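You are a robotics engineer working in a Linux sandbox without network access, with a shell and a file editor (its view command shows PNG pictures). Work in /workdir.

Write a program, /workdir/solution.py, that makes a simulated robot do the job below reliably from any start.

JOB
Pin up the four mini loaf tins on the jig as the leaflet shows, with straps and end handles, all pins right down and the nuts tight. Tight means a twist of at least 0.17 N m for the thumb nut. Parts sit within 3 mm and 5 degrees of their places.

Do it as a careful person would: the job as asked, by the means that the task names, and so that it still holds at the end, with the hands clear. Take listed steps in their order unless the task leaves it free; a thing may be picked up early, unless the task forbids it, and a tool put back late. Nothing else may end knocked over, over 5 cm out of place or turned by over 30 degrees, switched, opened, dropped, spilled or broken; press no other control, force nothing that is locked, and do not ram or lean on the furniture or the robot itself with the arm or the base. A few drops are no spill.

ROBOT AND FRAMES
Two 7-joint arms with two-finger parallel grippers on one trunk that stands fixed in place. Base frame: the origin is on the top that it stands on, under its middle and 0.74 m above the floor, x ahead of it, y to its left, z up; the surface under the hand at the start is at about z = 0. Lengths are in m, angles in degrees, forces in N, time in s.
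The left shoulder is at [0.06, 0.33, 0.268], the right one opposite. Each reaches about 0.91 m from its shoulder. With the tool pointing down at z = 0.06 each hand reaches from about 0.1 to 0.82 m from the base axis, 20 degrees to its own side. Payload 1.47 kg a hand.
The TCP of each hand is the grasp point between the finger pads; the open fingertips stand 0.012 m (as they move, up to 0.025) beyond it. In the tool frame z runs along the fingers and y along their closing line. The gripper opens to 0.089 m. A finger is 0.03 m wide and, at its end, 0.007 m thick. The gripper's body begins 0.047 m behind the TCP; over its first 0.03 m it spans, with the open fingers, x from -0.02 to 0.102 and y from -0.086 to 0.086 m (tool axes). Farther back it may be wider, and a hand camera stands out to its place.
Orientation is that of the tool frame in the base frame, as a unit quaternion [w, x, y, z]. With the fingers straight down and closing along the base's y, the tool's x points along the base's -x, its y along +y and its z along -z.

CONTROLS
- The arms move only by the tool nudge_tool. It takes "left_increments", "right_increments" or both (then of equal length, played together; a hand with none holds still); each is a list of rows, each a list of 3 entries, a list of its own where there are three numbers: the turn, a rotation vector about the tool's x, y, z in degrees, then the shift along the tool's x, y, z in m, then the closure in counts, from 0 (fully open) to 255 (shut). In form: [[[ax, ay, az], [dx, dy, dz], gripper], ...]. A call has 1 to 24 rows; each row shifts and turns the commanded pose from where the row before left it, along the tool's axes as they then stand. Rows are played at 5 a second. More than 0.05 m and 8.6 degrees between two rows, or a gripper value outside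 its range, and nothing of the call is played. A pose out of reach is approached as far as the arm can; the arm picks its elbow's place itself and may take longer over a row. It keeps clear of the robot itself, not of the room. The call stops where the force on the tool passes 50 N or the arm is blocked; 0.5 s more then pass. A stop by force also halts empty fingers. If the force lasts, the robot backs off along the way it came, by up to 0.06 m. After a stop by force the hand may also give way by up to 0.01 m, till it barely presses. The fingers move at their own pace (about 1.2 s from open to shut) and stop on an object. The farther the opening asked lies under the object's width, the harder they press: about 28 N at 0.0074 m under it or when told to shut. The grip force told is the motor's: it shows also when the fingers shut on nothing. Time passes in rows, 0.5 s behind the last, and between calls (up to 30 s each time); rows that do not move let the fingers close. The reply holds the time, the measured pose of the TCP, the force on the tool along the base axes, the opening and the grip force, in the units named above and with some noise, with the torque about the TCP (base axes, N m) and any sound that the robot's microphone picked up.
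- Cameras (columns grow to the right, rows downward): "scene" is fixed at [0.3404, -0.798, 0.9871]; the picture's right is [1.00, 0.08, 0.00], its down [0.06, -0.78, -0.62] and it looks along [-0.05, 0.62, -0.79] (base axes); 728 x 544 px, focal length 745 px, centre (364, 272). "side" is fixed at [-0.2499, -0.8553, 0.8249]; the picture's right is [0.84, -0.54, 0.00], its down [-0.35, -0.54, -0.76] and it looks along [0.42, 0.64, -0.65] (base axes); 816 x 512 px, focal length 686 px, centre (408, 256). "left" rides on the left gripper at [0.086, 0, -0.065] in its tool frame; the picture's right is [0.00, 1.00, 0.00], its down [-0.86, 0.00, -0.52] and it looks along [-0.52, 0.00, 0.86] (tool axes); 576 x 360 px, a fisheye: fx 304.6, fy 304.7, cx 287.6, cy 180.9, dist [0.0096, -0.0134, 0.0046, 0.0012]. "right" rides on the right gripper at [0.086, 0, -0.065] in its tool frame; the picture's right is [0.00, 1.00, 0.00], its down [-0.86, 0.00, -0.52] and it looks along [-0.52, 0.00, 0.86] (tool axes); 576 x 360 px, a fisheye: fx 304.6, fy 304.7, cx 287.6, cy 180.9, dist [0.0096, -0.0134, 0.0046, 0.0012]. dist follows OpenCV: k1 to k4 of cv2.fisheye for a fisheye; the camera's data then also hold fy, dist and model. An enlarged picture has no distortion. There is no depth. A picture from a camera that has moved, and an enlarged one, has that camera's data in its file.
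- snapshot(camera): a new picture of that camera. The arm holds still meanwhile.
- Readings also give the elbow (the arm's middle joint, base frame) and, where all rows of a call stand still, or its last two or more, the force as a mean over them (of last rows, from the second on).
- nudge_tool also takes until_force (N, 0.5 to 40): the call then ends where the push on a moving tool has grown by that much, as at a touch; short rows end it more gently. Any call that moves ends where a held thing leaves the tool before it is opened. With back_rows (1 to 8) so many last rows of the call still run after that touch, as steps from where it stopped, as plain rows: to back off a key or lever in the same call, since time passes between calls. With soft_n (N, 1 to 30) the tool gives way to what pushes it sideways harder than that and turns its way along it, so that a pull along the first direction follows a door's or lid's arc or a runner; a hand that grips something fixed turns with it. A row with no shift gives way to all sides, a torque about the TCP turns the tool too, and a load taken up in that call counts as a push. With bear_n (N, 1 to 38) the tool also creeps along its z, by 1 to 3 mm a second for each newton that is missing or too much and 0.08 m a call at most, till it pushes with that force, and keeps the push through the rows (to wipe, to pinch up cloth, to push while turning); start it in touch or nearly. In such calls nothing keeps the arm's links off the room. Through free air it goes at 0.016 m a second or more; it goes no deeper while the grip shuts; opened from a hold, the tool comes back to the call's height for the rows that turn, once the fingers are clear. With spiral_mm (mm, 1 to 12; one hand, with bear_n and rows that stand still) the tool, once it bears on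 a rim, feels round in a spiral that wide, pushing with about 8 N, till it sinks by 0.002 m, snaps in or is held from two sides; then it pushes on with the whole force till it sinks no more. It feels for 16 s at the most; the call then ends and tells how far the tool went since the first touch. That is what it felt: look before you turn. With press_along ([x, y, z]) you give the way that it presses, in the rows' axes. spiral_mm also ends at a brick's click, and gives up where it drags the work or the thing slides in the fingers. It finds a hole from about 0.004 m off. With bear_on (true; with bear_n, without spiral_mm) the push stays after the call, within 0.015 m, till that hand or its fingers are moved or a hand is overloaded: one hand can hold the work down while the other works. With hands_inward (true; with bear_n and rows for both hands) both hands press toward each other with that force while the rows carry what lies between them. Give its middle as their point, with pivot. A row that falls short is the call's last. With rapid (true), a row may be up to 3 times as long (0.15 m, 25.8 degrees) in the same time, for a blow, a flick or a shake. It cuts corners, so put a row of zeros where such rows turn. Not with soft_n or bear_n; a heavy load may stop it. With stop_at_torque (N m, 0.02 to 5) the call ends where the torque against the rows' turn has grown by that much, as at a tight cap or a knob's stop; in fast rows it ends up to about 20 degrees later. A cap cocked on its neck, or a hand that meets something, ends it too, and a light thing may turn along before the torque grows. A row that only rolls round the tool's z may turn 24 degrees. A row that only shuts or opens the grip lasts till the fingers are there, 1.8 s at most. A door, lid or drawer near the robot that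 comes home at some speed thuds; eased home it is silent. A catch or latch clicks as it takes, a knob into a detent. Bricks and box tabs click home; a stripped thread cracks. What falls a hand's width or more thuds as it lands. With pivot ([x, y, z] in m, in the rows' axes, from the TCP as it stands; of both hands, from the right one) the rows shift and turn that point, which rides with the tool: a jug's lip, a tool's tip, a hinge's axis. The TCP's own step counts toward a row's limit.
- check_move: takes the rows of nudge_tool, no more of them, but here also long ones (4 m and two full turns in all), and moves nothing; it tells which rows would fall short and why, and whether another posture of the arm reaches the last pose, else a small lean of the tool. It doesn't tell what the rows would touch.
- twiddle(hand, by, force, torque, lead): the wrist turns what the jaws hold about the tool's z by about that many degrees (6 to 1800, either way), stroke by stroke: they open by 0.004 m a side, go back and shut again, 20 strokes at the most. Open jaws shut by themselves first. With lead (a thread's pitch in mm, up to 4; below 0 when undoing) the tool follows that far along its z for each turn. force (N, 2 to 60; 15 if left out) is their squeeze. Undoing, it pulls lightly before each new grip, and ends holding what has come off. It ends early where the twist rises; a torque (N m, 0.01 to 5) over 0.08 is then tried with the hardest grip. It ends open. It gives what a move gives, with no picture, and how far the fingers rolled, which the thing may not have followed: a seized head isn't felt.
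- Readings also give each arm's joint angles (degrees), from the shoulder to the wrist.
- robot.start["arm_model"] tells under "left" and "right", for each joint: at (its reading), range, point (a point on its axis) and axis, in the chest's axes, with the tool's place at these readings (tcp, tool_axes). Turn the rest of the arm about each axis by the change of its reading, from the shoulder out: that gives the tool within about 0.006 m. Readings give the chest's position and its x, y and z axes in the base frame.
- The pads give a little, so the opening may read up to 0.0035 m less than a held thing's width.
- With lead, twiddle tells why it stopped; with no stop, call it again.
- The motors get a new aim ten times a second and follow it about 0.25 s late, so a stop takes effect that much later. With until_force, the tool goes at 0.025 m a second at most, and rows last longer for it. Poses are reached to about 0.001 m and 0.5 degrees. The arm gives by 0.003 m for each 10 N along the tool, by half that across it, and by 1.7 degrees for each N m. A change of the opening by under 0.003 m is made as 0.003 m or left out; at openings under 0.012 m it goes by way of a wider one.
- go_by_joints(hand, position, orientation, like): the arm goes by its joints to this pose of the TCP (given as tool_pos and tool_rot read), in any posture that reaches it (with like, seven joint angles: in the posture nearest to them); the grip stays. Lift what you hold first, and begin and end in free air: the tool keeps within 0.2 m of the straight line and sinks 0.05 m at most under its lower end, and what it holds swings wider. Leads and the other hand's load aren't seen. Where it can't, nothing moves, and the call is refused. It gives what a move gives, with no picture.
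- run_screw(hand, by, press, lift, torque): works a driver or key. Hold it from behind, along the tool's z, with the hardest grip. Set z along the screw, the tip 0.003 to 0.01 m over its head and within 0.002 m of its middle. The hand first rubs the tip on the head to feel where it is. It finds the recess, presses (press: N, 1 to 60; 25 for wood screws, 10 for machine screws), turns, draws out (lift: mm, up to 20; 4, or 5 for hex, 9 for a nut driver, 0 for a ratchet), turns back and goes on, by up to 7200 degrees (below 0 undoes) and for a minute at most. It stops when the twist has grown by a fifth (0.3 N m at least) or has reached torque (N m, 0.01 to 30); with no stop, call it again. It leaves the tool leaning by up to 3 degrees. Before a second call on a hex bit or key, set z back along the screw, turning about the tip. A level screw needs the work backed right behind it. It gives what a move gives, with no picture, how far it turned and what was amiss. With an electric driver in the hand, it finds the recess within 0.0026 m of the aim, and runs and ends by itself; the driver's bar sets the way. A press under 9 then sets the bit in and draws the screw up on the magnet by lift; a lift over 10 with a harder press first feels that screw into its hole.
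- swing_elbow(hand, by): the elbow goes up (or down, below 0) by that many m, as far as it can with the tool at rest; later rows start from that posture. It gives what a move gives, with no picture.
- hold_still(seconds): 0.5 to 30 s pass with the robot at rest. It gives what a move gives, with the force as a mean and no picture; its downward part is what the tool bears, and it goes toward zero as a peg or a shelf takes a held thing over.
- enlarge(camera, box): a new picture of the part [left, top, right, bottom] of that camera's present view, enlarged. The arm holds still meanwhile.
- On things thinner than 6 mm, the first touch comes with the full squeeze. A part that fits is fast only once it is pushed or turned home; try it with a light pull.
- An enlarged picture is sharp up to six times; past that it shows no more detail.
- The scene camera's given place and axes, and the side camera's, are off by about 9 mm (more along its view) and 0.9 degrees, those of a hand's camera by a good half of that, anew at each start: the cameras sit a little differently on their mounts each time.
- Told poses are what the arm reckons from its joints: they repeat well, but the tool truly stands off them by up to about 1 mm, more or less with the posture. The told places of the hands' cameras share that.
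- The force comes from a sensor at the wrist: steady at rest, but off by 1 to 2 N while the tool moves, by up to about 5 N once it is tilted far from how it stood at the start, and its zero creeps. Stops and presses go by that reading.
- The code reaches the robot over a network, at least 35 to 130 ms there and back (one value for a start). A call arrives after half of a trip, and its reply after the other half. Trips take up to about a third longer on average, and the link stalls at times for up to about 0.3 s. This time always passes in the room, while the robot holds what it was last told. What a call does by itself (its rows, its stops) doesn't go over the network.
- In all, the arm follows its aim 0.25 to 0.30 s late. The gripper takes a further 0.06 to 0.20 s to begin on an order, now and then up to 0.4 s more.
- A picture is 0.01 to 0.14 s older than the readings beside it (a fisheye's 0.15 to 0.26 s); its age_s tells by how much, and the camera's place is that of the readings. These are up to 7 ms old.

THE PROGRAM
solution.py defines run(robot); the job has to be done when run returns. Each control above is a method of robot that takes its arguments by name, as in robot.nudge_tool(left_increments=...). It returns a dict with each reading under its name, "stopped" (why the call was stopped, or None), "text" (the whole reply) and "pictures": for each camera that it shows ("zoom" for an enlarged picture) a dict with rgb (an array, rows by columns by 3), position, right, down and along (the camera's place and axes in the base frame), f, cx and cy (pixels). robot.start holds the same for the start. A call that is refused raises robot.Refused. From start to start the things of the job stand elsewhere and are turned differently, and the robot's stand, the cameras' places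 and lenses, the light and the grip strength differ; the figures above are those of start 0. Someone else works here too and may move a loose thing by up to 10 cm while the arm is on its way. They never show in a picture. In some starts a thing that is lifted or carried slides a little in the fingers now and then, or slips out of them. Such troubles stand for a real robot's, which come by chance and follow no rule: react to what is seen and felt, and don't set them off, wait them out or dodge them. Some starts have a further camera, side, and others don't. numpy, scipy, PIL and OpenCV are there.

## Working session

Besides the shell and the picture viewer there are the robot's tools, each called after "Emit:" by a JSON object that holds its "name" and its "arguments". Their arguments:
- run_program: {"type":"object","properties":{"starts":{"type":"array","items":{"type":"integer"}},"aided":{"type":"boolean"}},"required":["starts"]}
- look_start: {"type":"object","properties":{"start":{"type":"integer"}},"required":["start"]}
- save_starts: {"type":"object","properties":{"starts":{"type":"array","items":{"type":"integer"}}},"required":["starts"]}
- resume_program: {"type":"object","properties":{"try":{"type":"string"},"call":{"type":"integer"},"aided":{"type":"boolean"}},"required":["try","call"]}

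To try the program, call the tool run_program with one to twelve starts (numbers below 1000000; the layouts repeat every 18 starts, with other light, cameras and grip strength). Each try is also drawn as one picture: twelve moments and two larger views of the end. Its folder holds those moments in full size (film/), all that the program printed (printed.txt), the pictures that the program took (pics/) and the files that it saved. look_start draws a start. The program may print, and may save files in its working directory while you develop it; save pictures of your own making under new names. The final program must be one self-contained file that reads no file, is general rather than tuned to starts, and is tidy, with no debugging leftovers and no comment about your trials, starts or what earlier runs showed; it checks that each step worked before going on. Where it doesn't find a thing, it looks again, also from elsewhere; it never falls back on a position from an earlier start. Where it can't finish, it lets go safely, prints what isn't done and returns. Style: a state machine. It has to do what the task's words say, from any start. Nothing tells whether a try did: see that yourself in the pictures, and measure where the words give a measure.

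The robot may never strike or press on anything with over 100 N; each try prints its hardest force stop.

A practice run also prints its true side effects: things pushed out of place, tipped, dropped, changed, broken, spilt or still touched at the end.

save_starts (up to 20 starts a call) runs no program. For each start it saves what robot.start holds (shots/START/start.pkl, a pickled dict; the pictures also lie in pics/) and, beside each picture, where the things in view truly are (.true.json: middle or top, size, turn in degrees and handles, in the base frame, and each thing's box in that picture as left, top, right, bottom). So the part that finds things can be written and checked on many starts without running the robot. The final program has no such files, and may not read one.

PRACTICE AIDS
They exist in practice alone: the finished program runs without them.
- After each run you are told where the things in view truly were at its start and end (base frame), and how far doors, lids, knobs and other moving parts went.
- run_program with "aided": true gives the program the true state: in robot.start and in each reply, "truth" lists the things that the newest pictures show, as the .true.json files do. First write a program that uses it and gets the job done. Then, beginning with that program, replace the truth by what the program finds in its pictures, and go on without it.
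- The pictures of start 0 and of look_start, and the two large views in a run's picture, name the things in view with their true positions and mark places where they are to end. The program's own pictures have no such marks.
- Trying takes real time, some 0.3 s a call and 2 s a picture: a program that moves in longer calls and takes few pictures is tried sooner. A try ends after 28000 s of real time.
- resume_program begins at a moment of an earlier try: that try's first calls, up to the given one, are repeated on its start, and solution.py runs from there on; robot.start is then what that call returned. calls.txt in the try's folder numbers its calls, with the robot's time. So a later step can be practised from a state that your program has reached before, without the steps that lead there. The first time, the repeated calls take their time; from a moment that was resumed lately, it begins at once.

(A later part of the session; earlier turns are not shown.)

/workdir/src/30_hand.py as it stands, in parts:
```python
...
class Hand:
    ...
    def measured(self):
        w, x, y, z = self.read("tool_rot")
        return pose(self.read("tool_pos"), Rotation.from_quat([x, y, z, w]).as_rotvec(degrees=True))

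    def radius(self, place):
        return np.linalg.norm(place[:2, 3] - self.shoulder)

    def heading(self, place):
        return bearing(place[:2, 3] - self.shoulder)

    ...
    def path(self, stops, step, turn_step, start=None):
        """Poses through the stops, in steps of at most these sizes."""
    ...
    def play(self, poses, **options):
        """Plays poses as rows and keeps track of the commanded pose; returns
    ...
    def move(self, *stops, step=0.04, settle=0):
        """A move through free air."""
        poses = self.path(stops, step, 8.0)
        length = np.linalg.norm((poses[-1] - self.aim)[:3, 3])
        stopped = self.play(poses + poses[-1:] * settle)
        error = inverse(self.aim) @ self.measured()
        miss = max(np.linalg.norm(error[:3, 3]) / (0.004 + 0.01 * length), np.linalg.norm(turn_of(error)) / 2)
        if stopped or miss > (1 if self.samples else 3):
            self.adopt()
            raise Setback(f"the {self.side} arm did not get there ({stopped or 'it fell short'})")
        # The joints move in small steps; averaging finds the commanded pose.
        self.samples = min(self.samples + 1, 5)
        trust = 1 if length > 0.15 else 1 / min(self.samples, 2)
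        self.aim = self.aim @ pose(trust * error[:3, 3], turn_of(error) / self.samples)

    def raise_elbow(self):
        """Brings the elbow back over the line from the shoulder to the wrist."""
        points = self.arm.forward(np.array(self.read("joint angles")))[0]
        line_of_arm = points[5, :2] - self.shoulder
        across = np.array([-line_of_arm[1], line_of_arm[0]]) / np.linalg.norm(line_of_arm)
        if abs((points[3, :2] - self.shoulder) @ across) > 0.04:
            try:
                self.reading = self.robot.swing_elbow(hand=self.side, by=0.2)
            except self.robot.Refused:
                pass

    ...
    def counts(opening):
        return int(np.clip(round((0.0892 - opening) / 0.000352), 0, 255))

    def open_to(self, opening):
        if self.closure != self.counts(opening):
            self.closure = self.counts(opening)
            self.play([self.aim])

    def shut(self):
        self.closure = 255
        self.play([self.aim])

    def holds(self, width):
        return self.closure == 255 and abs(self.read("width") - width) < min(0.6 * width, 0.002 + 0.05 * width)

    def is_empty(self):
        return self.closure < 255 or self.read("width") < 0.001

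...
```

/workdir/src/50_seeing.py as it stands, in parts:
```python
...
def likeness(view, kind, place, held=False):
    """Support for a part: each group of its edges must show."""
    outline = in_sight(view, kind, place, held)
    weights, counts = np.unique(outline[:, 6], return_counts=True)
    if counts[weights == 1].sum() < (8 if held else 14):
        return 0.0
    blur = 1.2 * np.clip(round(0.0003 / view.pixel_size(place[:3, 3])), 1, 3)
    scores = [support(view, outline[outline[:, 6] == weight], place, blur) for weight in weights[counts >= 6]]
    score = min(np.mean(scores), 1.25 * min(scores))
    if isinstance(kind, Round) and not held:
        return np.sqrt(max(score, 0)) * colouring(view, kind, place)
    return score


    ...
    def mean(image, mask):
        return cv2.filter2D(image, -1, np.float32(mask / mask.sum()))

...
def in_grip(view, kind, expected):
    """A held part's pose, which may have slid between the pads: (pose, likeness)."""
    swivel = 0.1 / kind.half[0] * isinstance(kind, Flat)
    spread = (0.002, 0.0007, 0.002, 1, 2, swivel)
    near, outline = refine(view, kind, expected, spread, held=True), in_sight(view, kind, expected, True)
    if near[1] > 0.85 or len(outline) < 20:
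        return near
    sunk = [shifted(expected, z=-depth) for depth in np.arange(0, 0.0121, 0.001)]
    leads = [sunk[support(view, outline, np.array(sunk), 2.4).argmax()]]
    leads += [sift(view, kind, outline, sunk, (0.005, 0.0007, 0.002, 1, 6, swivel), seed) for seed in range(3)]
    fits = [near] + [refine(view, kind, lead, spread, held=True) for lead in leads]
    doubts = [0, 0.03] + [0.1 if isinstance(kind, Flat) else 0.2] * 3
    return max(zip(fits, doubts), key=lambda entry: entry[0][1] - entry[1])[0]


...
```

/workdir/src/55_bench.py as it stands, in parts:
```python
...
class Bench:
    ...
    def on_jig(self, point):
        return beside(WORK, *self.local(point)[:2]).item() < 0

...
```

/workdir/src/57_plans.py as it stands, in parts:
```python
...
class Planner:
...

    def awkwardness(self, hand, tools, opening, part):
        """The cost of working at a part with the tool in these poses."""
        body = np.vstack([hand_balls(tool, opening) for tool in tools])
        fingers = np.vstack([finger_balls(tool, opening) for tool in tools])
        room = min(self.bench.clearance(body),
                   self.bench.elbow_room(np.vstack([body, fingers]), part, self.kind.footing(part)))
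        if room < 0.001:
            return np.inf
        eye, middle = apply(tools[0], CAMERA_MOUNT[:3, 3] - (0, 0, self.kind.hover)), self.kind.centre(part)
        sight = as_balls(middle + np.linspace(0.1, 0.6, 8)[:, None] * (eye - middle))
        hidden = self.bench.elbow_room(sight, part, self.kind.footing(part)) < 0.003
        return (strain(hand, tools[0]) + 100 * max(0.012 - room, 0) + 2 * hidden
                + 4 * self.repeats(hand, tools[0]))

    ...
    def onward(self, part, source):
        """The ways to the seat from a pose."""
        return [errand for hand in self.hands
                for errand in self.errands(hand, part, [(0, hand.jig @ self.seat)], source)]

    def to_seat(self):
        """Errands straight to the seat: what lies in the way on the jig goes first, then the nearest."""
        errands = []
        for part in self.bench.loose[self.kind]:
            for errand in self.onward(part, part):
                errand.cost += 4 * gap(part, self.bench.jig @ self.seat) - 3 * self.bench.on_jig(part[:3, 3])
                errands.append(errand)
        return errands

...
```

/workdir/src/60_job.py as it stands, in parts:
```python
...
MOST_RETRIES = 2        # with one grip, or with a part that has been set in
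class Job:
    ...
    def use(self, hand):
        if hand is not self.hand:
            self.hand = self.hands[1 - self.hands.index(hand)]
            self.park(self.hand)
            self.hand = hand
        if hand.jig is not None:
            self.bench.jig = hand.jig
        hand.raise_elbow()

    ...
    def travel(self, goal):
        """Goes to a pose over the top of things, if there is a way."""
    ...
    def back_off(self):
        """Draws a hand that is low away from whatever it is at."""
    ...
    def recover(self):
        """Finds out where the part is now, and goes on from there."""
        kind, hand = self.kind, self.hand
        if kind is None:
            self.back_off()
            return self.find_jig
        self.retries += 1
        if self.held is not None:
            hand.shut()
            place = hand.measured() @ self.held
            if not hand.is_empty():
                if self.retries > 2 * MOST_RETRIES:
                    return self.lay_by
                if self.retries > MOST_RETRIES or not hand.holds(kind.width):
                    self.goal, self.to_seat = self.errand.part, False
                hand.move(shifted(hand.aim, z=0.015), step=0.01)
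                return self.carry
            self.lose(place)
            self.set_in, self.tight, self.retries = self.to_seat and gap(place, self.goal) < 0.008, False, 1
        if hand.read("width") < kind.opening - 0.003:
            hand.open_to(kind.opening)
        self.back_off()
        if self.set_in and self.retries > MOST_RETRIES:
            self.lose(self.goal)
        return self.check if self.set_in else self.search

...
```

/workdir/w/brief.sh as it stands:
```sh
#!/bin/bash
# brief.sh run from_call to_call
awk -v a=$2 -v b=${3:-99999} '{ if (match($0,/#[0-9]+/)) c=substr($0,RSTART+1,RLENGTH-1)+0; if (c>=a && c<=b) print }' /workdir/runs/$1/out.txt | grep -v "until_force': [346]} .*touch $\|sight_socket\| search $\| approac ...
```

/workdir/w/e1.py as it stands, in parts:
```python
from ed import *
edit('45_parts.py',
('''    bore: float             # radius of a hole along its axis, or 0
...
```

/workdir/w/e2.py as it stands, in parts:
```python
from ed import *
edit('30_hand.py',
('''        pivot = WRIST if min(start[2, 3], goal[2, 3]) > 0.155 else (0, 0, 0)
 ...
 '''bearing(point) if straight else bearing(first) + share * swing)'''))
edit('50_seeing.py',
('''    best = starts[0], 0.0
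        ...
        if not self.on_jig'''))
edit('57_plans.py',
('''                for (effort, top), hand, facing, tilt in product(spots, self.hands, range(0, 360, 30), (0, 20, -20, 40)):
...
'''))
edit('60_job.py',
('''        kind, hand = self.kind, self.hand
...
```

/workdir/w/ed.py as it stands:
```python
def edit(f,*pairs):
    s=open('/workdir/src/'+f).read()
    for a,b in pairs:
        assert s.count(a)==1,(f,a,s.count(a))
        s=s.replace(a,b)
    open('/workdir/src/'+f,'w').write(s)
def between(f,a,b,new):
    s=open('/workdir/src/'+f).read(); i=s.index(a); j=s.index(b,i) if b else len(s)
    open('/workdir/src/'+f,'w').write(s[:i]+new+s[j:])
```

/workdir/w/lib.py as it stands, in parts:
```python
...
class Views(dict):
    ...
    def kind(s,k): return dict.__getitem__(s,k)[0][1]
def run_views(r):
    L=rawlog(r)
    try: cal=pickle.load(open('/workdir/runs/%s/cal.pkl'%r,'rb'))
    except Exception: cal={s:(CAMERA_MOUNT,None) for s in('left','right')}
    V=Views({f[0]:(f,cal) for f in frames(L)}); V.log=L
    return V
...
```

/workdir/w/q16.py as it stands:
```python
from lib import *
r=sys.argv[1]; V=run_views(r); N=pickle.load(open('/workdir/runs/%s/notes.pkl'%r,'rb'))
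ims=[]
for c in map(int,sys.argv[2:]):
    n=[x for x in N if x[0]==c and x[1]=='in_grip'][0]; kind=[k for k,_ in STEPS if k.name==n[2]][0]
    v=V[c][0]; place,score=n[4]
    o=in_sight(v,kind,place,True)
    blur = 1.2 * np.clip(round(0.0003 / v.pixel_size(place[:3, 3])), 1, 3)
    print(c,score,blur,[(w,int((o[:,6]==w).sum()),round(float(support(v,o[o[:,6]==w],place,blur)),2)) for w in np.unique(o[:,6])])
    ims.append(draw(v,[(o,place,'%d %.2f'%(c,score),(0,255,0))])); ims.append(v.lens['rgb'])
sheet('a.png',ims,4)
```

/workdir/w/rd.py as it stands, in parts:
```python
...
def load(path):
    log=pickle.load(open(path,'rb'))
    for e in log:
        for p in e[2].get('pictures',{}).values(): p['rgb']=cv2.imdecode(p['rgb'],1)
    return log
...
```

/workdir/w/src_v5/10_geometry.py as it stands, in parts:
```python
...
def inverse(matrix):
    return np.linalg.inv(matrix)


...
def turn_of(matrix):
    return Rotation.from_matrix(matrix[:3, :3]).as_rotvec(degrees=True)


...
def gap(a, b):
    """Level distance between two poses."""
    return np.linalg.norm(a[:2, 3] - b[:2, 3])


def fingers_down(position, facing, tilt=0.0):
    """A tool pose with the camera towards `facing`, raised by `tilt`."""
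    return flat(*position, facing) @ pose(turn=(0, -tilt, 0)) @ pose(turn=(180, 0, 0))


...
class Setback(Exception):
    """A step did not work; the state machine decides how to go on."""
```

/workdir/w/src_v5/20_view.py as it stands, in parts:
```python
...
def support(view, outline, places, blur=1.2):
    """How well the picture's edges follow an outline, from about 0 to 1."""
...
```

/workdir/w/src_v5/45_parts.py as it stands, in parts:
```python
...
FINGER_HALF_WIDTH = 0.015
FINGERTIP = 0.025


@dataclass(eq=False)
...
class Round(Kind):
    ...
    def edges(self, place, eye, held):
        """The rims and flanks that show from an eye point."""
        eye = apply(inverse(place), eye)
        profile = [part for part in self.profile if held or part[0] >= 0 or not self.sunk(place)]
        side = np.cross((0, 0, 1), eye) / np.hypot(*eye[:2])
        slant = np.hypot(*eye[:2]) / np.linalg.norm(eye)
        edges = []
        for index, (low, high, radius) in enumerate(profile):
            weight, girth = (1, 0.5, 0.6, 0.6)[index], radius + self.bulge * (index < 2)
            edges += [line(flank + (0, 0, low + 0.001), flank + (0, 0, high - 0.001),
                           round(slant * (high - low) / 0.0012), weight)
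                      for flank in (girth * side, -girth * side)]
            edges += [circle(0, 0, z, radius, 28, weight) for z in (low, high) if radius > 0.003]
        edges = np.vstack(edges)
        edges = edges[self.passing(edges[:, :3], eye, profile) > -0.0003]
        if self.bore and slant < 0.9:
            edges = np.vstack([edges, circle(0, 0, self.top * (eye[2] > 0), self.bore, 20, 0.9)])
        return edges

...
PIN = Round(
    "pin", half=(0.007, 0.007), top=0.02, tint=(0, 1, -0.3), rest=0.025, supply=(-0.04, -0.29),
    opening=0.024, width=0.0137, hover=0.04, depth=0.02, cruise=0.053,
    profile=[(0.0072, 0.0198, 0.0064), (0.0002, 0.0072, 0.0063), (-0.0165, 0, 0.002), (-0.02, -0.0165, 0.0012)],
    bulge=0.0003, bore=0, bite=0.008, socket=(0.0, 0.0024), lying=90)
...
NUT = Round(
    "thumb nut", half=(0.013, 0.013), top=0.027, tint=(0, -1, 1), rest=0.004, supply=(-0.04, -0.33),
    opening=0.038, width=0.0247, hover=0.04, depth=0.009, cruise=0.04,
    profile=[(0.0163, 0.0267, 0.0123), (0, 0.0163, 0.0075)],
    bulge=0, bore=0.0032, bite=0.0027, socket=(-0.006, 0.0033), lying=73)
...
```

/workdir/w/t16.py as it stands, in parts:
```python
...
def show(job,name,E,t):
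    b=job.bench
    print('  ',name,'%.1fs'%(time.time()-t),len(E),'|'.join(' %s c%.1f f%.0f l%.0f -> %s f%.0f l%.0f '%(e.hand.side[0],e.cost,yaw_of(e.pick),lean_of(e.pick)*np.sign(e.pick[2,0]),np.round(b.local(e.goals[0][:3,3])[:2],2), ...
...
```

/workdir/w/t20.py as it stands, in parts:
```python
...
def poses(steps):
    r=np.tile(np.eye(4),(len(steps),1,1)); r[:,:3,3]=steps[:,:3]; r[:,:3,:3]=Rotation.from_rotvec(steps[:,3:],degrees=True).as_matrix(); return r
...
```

```bash
cd /workdir; grep "blocked\|leant" runs/021_start1/out.txt runs/015_start1/out.txt | cut -c1-250 | head -8; grep -B3 -A3 "touch_top [12]\.[0-9]" runs/02[0-3]*/out.txt | grep "touch_top\|check\|====" | cut -c1-150 | head -40; cd w; python3 q16.py 020_start1 354 359 395 452 && cp a.png b.png; python3 q16.py 021_start1 658 668; python3 -c "
import cv2,numpy as np
a=cv2.imread('a.png');b=cv2.imread('b.png'); im=np.vstack([b,a]); cv2.imwrite('a.png',cv2.resize(im,None,fx=.6,fy=.6,interpolation=cv2.INTER_AREA))"
```

```text
runs/021_start1/out.txt:      #489 nudge_tool {} [0.1397, 0.224, 0.1565] F [4.4, -0.1, -6.0] w 0.0868 None ['the left upper arm leant on something, up to 7 N:']
runs/021_start1/out.txt:      #492 nudge_tool {} [0.3168, 0.0206, 0.1474] F [0.0, -0.2, 0.4] w 0.0244 None ['the left upper arm leant on something, up to 7 N:']
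runs/015_start1/out.txt:      #1131 nudge_tool {} [0.2987, 0.1924, 0.17] F [-0.1, -0.2, 0.4] w 0.068 stopped in row 3 (left hand): the arm was blocked (forearm on something outside); the commanded pose is now th ['the left forearm leant on something,
runs/015_start1/out.txt: 706.3 #1131 recover !!!!!!!! the left arm did not get there (stopped in row 3 (left hand): the arm was blocked (forearm on something outside); the commanded pose is now the measured one)
runs/015_start1/out.txt:      #3655 nudge_tool {} [0.2989, 0.1938, 0.1672] F [-0.2, -0.3, 0.3] w 0.068 stopped in row 3 (left hand): the arm was blocked (forearm on something outside); the commanded pose is now th ['the left forearm leant on somethin
runs/015_start1/out.txt:1786.6 #3655 recover !!!!!!!! the left arm did not get there (stopped in row 3 (left hand): the arm was blocked (forearm on something outside); the commanded pose is now the measured one)
runs/015_start1/out.txt:      #3685 nudge_tool {} [0.299, 0.1929, 0.17] F [0.2, -0.5, 0.3] w 0.068 None ['the left forearm leant on something, up to 46 N:', 'hardest press of base, trunk or arm so far:80 N', 'stops so far:2']
runs/015_start1/out.txt:      #3713 nudge_tool {} [0.3004, 0.1914, 0.1632] F [0.0, -0.7, 0.2] w 0.068 stopped in row 3 (left hand): the arm was blocked (forearm on something outside); the commanded pose is now th ['the left forearm leant on something
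runs/020_start1/out.txt- 428.1 #307 check [0.2686, -0.0673, 0.0922]
runs/020_start1/out.txt:      #312 touch_top 2.1
runs/020_start1/out.txt- 437.7 #315 check [0.2682, -0.0677, 0.1651]
runs/020_start1/out.txt:      #320 touch_top 2.1
runs/020_start1/out.txt- 447.6 #323 check [0.2689, -0.0674, 0.1654]
runs/020_start1/out.txt:      #328 touch_top 1.9
runs/020_start1/out.txt- 555.2 #401 check [0.2678, -0.0678, 0.0953]
runs/020_start1/out.txt:      #406 touch_top 2.0
runs/020_start1/out.txt- 565.0 #409 check [0.2684, -0.0689, 0.1657]
runs/020_start1/out.txt:      #414 touch_top 2.0
runs/020_start1/out.txt- 575.0 #417 check [0.2683, -0.069, 0.1653]
runs/020_start1/out.txt:      #422 touch_top 1.6
runs/023_start108/out.txt- 724.4 #536 check [0.2648, -0.0865, 0.0925]
runs/023_start108/out.txt:      #541 touch_top 1.1
runs/023_start108/out.txt- 732.0 #541 next_step ======== 9 pin [ 0.032 -0.039]
354 -0.10811755419223873 3.5999999999999996 [(np.float64(0.5), 23, 0.68), (np.float64(0.6), 16, -0.09), (np.float64(1.0), 16, 0.33)]
359 -0.18892416675754292 3.5999999999999996 [(np.float64(0.5), 9, -0.15), (np.float64(0.6), 18, -0.13), (np.float64(1.0), 10, 0.84)]
395 0.47702195493012556 3.5999999999999996 [(np.float64(0.5), 10, 0.99), (np.float64(0.6), 6, 0.38), (np.float64(1.0), 9, 0.95)]
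452 -0.11133921791064337 3.5999999999999996 [(np.float64(0.5), 9, 0.01), (np.float64(0.6), 18, -0.09), (np.float64(1.0), 10, 0.85)]
658 0.13407778572907952 3.5999999999999996 [(np.float64(0.5), 12, 0.11), (np.float64(0.6), 6, 0.55), (np.float64(1.0), 12, 0.86)]
668 0.16934782109854438 3.5999999999999996 [(np.float64(0.5), 12, 0.14), (np.float64(0.6), 6, 0.58), (np.float64(1.0), 11, 0.64)]
```

View /workdir/w/a.png

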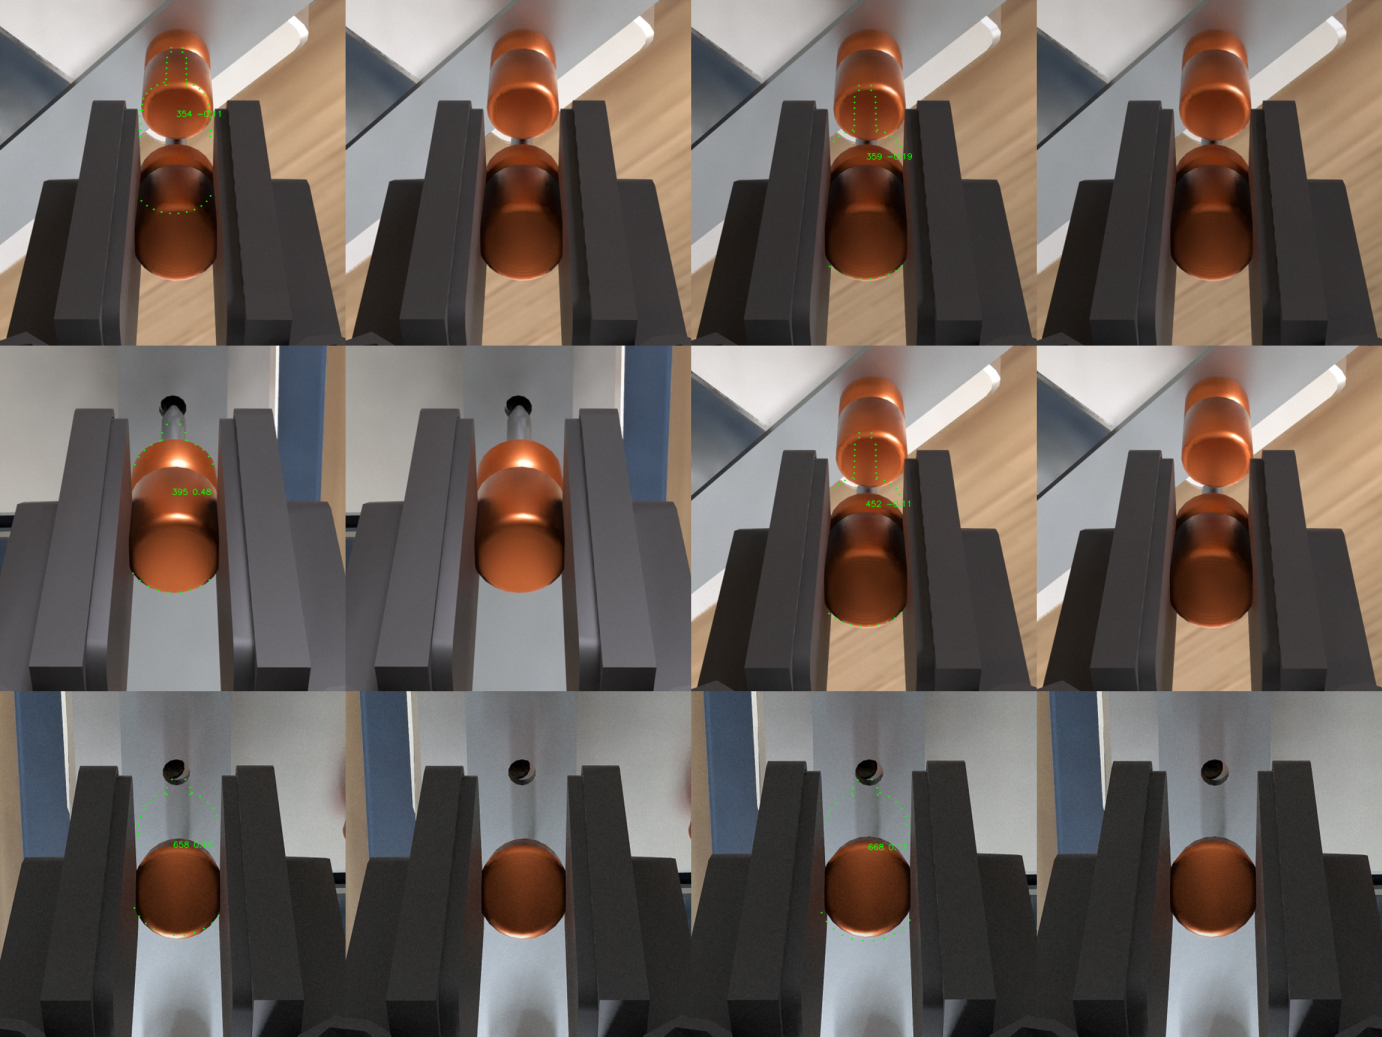

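```bash
cd /workdir/w; cat > e3.py <<'EOF'
from ed import *
edit('45_parts.py',
('''FINGERTIP = 0.025
''','''FINGERTIP = 0.025
SHANK = 0.6     # the weight that marks a shank's edges
'''),
('(1, 0.5, 0.6, 0.6)[index]','(1, 0.5, SHANK, SHANK)[index]'))
edit('50_seeing.py',
('''    """Support for a part: each group of its edges must show."""''',
'''    """Support for a part: each group of its edges must show, but for the grey
    shank of a pin that is held over a grey strap."""'''),
('''    scores = [support(view, outline[outline[:, 6] == weight], place, blur) for weight in weights[counts >= 6]]
    score = min(np.mean(scores), 1.25 * min(scores))
''','''    groups = weights[counts >= 6]
    scores = np.array([support(view, outline[outline[:, 6] == weight], place, blur) for weight in groups])
    score = min(scores.mean(), 1.25 * scores[groups != SHANK if held else ...].min())
'''.replace("scores[groups != SHANK if held else ...]","scores[(groups != SHANK) | (not held)]")))
edit('30_hand.py',
('''        poses = self.path(stops, step, 8.0)
        length = np.linalg.norm((poses[-1] - self.aim)[:3, 3])
        stopped = self.play(poses + poses[-1:] * settle)
''','''        start, poses = self.aim, self.path(stops, step, 8.0)
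        length = np.linalg.norm((poses[-1] - start)[:3, 3])
        stopped = self.play(poses + poses[-1:] * settle)
        if stopped and "blocked" in stopped:
            self.retrace([start] + poses)
'''),
('''    def raise_elbow(self):''','''    def retrace(self, poses):
        """Takes a blocked arm a few steps back the way it came."""
        reached = np.argmin([np.linalg.norm((other - self.aim)[:3] * (1, 1, 1, 4)) for other in poses])
        self.play(self.path(poses[max(reached - 4, 0):max(reached, 1)][::-1], 0.02, 8.0))

    def raise_elbow(self):'''))
edit('57_plans.py',
('''        errands = []
        for part in self.bench.loose[self.kind]:
            for errand in self.onward(part, part):
                errand.cost += 4 * gap(part, self.bench.jig @ self.seat) - 3 * self.bench.on_jig(part[:3, 3])
''','''        errands = []
        for part in self.bench.loose[self.kind]:
            for errand in self.onward(part, part):
                errand.cost += 4 * gap(part, self.bench.jig @ self.seat) - 3 * self.bench.on_jig(part[:3, 3])
                errand.cost += self.kind is NUT and errand.hand is not self.turner()
'''),
('''    def awkwardness(self''','''    def turner(self):
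        """The hand that tightens a nut on the seat: the one whose arm is more stretched,
        since a tightly folded arm swings its elbow far aside as the wrist rolls."""
        return max(self.hands, key=lambda hand: hand.radius(hand.jig @ self.seat))

    def awkwardness(self'''))
edit('60_job.py',
('''        hand = self.hand
        hand.open_to(NUT.opening)
        height =''','''        hand = self.planner.turner()
        self.hand.open_to(NUT.opening)
        if hand is not self.hand:
            self.use(hand)
            self.goal, hand.closure = hand.jig @ self.planner.seat, hand.counts(NUT.opening)
            if not any(self.travel(fingers_down(self.goal[:3, 3] + (0, 0, 0.075), hand.heading(self.goal) + turn))
                       for turn in (0, -45, 45, -90, 90)):
                raise Setback("there was no way to the thumb nut")
        height ='''),
('''        self.retries += 1
        if self.held is not None:
            hand.shut()
            place = hand.measured() @ self.held
            if not hand.is_empty():
                if self.retries > 2 * MOST_RETRIES:
                    return self.lay_by
                if self.retries > MOST_RETRIES or not hand.holds(kind.width):
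                    self.goal, self.to_seat = self.errand.part, False
''','''        if self.held is not None:
            hand.shut()
            place = hand.measured() @ self.held
            if not hand.is_empty():
                self.retries += 1
                if self.retries > 2 * MOST_RETRIES:
                    return self.lay_by
                if self.to_seat and (self.retries > MOST_RETRIES or not hand.holds(kind.width)):
                    self.goal, self.to_seat = self.errand.part, False
                    self.planner.misses.append((hand, self.errand.pick))
'''),
('''self.to_seat and gap(place, self.goal) < 0.008, False, 1
''','''self.to_seat and gap(place, self.goal) < 0.008, False, 0
'''),
('''        self.back_off()
        if self.set_in and self.retries >''','''        self.back_off()
        self.retries += 1
        if self.set_in and self.retries >'''))
EOF
python3 e3.py; cd ..; sed -n '/def recover/,/def give_up/p' src/60_job.py; sed -n '/def tighten/,/def touch_top/p' src/60_job.py
```

```text
    def recover(self):
        """Finds out where the part is now, and goes on from there."""
        kind, hand = self.kind, self.hand
        if kind is None:
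            self.back_off()
            return self.find_jig
        if self.held is not None:
            hand.shut()
            place = hand.measured() @ self.held
            if not hand.is_empty():
                self.retries += 1
                if self.retries > 2 * MOST_RETRIES:
                    return self.lay_by
                if self.to_seat and (self.retries > MOST_RETRIES or not hand.holds(kind.width)):
                    self.goal, self.to_seat = self.errand.part, False
                    self.planner.misses.append((hand, self.errand.pick))
                hand.move(shifted(hand.aim, z=0.015), step=0.01)
                return self.carry
            self.lose(place)
            self.set_in, self.tight, self.retries = self.to_seat and gap(place, self.goal) < 0.008, False, 0
        if hand.read("width") < kind.opening - 0.003:
            hand.open_to(kind.opening)
        self.back_off()
        self.retries += 1
        if self.set_in and self.retries > MOST_RETRIES:
            self.lose(self.goal)
        return self.check if self.set_in else self.search

    def give_up(self):
    def tighten(self):
        """Runs the nut down with the fingers upright over the stud."""
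        hand = self.planner.turner()
        self.hand.open_to(NUT.opening)
        if hand is not self.hand:
            self.use(hand)
            self.goal, hand.closure = hand.jig @ self.planner.seat, hand.counts(NUT.opening)
            if not any(self.travel(fingers_down(self.goal[:3, 3] + (0, 0, 0.075), hand.heading(self.goal) + turn))
                       for turn in (0, -45, 45, -90, 90)):
                raise Setback("there was no way to the thumb nut")
        height = self.goal[2, 3] + 0.044
        for _ in range(7):
            hand.move(fingers_down((*self.goal[:2, 3], height), yaw_of(hand.aim)), step=0.01)
            self.tight = hand.twiddle(NUT_TORQUE)
            if self.tight:
                return self.check
            height = max(hand.aim[2, 3], self.goal[2, 3] + 0.045 - NUT_TRAVEL)
        raise Setback("the thumb nut did not get tight")

    def check(self):
        """Looks whether a flat part sits in its place; feels whether a pin or a nut is down."""
        kind, hand = self.kind, self.hand
        hand.move(shifted(hand.aim, z=kind.hover), step=0.02, settle=2)
        if isinstance(kind, Flat):
            found, score = pin_down(self.closer(self.goal, 0.005), kind, [self.goal], 0.005)
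            if score < 0.35 or gap(found, self.goal) > 0.003:
                raise Setback(f"the {kind.name} was not seen in its place")
        else:
            proud = self.touch_top(shifted(self.goal, z=kind.top - NUT_TRAVEL * (kind is NUT)))
            if proud < -0.004:
                self.lose(self.goal)
                raise Setback(f"the {kind.name} was not felt in its place")
            if kind is NUT and not self.tight:
                return self.tighten
            if proud > 0.0022:
                self.tight = False
                self.setbacks.append(f"the {kind.name} was not right down")
                if self.retries < MOST_RETRIES:
                    return self.recover
                if kind is NUT or len(self.setbacks) >= MOST_SETBACKS:
                    return self.give_up
                self.bench.loose[kind], self.set_in = [shifted(self.goal, z=proud)], False
                return self.approach
        self.bench.filled.append(STEPS[len(self.bench.filled)])
        return self.next_step

    def touch_top(self, top):
```

```bash
cd /workdir/w; cat > e4.py <<'EOF'
from ed import *
edit('60_job.py',
('''        if hand is not self.hand:
            self.use(hand)
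            self.goal, hand.closure = hand.jig @ self.planner.seat, hand.counts(NUT.opening)
            if not any(self.travel(fingers_down(self.goal[:3, 3] + (0, 0, 0.075), hand.heading(self.goal) + turn))
                       for turn in (0, -45, 45, -90, 90)):
                raise Setback("there was no way to the thumb nut")
''','''        self.come_over(hand)
'''),
('''    def tighten(self):''','''    def come_over(self, hand):
        """Brings a hand over a pin or a nut that has been set in, unless it is there."""
        if hand is not self.hand or gap(hand.aim, self.goal) > 0.08:
            self.use(hand)
            self.goal, hand.closure = hand.jig @ self.planner.seat, hand.counts(self.kind.opening)
            if not any(self.travel(fingers_down(self.goal[:3, 3] + (0, 0, 0.075), hand.heading(self.goal) + turn))
                       for turn in (0, -45, 45, -90, 90)):
                raise Setback(f"there was no way to the {self.kind.name}")

    def tighten(self):'''),
('''        else:
            proud = self.touch_top''','''        else:
            self.come_over(hand)
            proud = self.touch_top'''))
EOF
python3 e4.py; cd ..; w/build.sh dev "BUDGET=6000; CALLS=2500; STEP_CALLS=600"; cd w; python3 q16.py 023_start108 527 552 629 | cut -c1-30; python3 - <<'EOF'
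from lib import *
for r,cs in (('023_start108',(507,527,552,629)),('021_start1',(658,668)),('020_start1',(354,359,395))):
    V=run_views(r); N=pickle.load(open('/workdir/runs/%s/notes.pkl'%r,'rb'))
    for c in cs:
        n=[x for x in N if x[0]==c and x[1]=='in_grip'][0]; f,s=in_grip(V[c][0],PIN,n[3]); d=inverse(n[3])@f
        print(r,c,round(s,2),d[:3,3]*1000,turn_of(d).round(1))
EOF
W=170 ./brief.sh 023_start111 226 262;  W=170 ./brief.sh 023_start111 425 456
```

```text
2124 solution.py
527 0.4238028810643133 3.59999
552 0.33651687220229476 3.5999
629 0.09901812718013937 3.5999
023_start108 507 0.83 [ 1.0306  0.182  -1.0462] [-0.1 -0.2 -0. ]
023_start108 527 0.76 [-0.1333  0.164   0.1878] [-0.2 -0.3 -0. ]
023_start108 552 0.68 [-0.179   0.2178  0.1398] [ 0.1 -0.3  0. ]
023_start108 629 0.61 [ 0.0005  0.2081 -0.6141] [ 0. -0.  0.]
021_start1 658 0.13 [-0.4755  0.2476 -3.0931] [-0.   0.7  0. ]
021_start1 668 0.17 [-0.9507 -0.0645 -0.3109] [-0.8  0.1  0. ]
020_start1 354 0.31 [ -1.2087  -0.2258 -10.6241] [ 0.3  0.2 -0. ]
020_start1 359 0.56 [ 6.0045 -0.0776 -0.4152] [ -0.7 -14.2  -0. ]
020_start1 395 0.78 [-1.0726  0.3999 -2.4351] [ 0.6  1.2 -0. ]
 345.3 #228 carry w 0.0137 f 28.0
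      route [(0.117, -0.3, 0.053), (0.117, -0.24, 0.025), (0.117, -0.039, 0.025), (0.117, -0.039, 0.07), (0.032, -0.039, 0.07), (0.032, -0.039, 0.07)]
      #230 nudge_tool {} [0.4181, 0.4047, 0.0745] F [0.1, 0.5, -0.3] w 0.0 row 16 (left): the held thing left the tool 
 349.1 #230 recover !!!!!!!!  row 16 (left hand): the held thing left the tool
      #239 spot (0.110 -0.057 z0 l90 y96)
      #239 to_seat 87 errands [('l', 1.1), ('l', 1.1), ('l', 1.1)]
      #243 look 0.92 d [-0.4 -0.2  0. ] (-0.019 -0.301 z25 l0 y-225) 
 363.5 #244 grasp left part (-0.019 -0.301 z25 l0 y-225) facing -45 lean -0 cost 1.09 -> seat 0 0 
 368.8 #247 carry w 0.0137 f 27.4
      route [(0.117, -0.3, 0.053), (0.117, -0.24, 0.025), (0.117, -0.039, 0.025), (0.117, -0.039, 0.07), (0.032, -0.039, 0.07), (0.032, -0.039, 0.07)]
      #250 in_grip 0.73 d [ 0.7 -0.4 -0.6] [-0.3 -0.5 -0. ] 
 382.1 #254 check [0.3348, 0.4113, 0.0927]
      #259 touch_top 0.5
 389.6 #259 next_step ======== 10 pin [-0.032  0.039]
      #259 to_seat 64 errands [('l', 1.4), ('l', 1.4), ('l', 1.4)]
 801.3 #427 carry w 0.0248 f 27.6
      route [(0.117, -0.3, 0.04), (0.117, -0.24, 0.025), (0.117, -0.176, 0.025), (0.117, -0.176, 0.088), (0.032, -0.176, 0.088), (0.032, -0.176, 0.088)]
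      #429 nudge_tool {} [0.4184, 0.1709, 0.0791] F [-0.4, 0.1, -0.9] w 0.0 row 8 (left): the held thing left the tool 
 803.5 #429 recover !!!!!!!!  row 8 (left hand): the held thing left the tool
      #440 spot (-0.106 -0.356 z4 l0 y0) (-0.020 -0.356 z4 l0 y0) (0.098 -0.310 z0 l0 y0)
      #440 to_seat 72 errands [('l', 0.6), ('l', 0.6), ('l', 0.7)]
      #444 look 0.85 d [ 0.6  0.1 -0. ] (0.099 -0.310 z-0 l0 y-180) 
 823.5 #445 grasp left part (0.099 -0.310 z-0 l0 y-180) facing 0 lean -0 cost 0.64 -> seat 0 -0 
 828.9 #448 carry w 0.0248 f 28.2
      route [(0.117, -0.3, 0.04), (0.117, -0.24, 0.025), (0.117, -0.176, 0.025), (0.117, -0.176, 0.088), (0.032, -0.176, 0.088), (0.032, -0.176, 0.088)]
      #451 in_grip 0.85 d [ 0.7 -0.2 -0.7] [ 0.  0. -0.] 
 839.1 #455 tighten 
```

```bash
cd /workdir/w; cat > e5.py <<'EOF'
from ed import *
edit('50_seeing.py',
('''    return max(zip(fits, doubts), key=lambda entry: entry[0][1] - entry[1])[0]
''','''    return max(((place, score - doubt) for (place, score), doubt in zip(fits, doubts)), key=lambda entry: entry[1])
'''))
EOF
python3 e5.py; cd ..; w/build.sh dev "BUDGET=9000; CALLS=2500; STEP_CALLS=600"
```

```text
2124 solution.py
```

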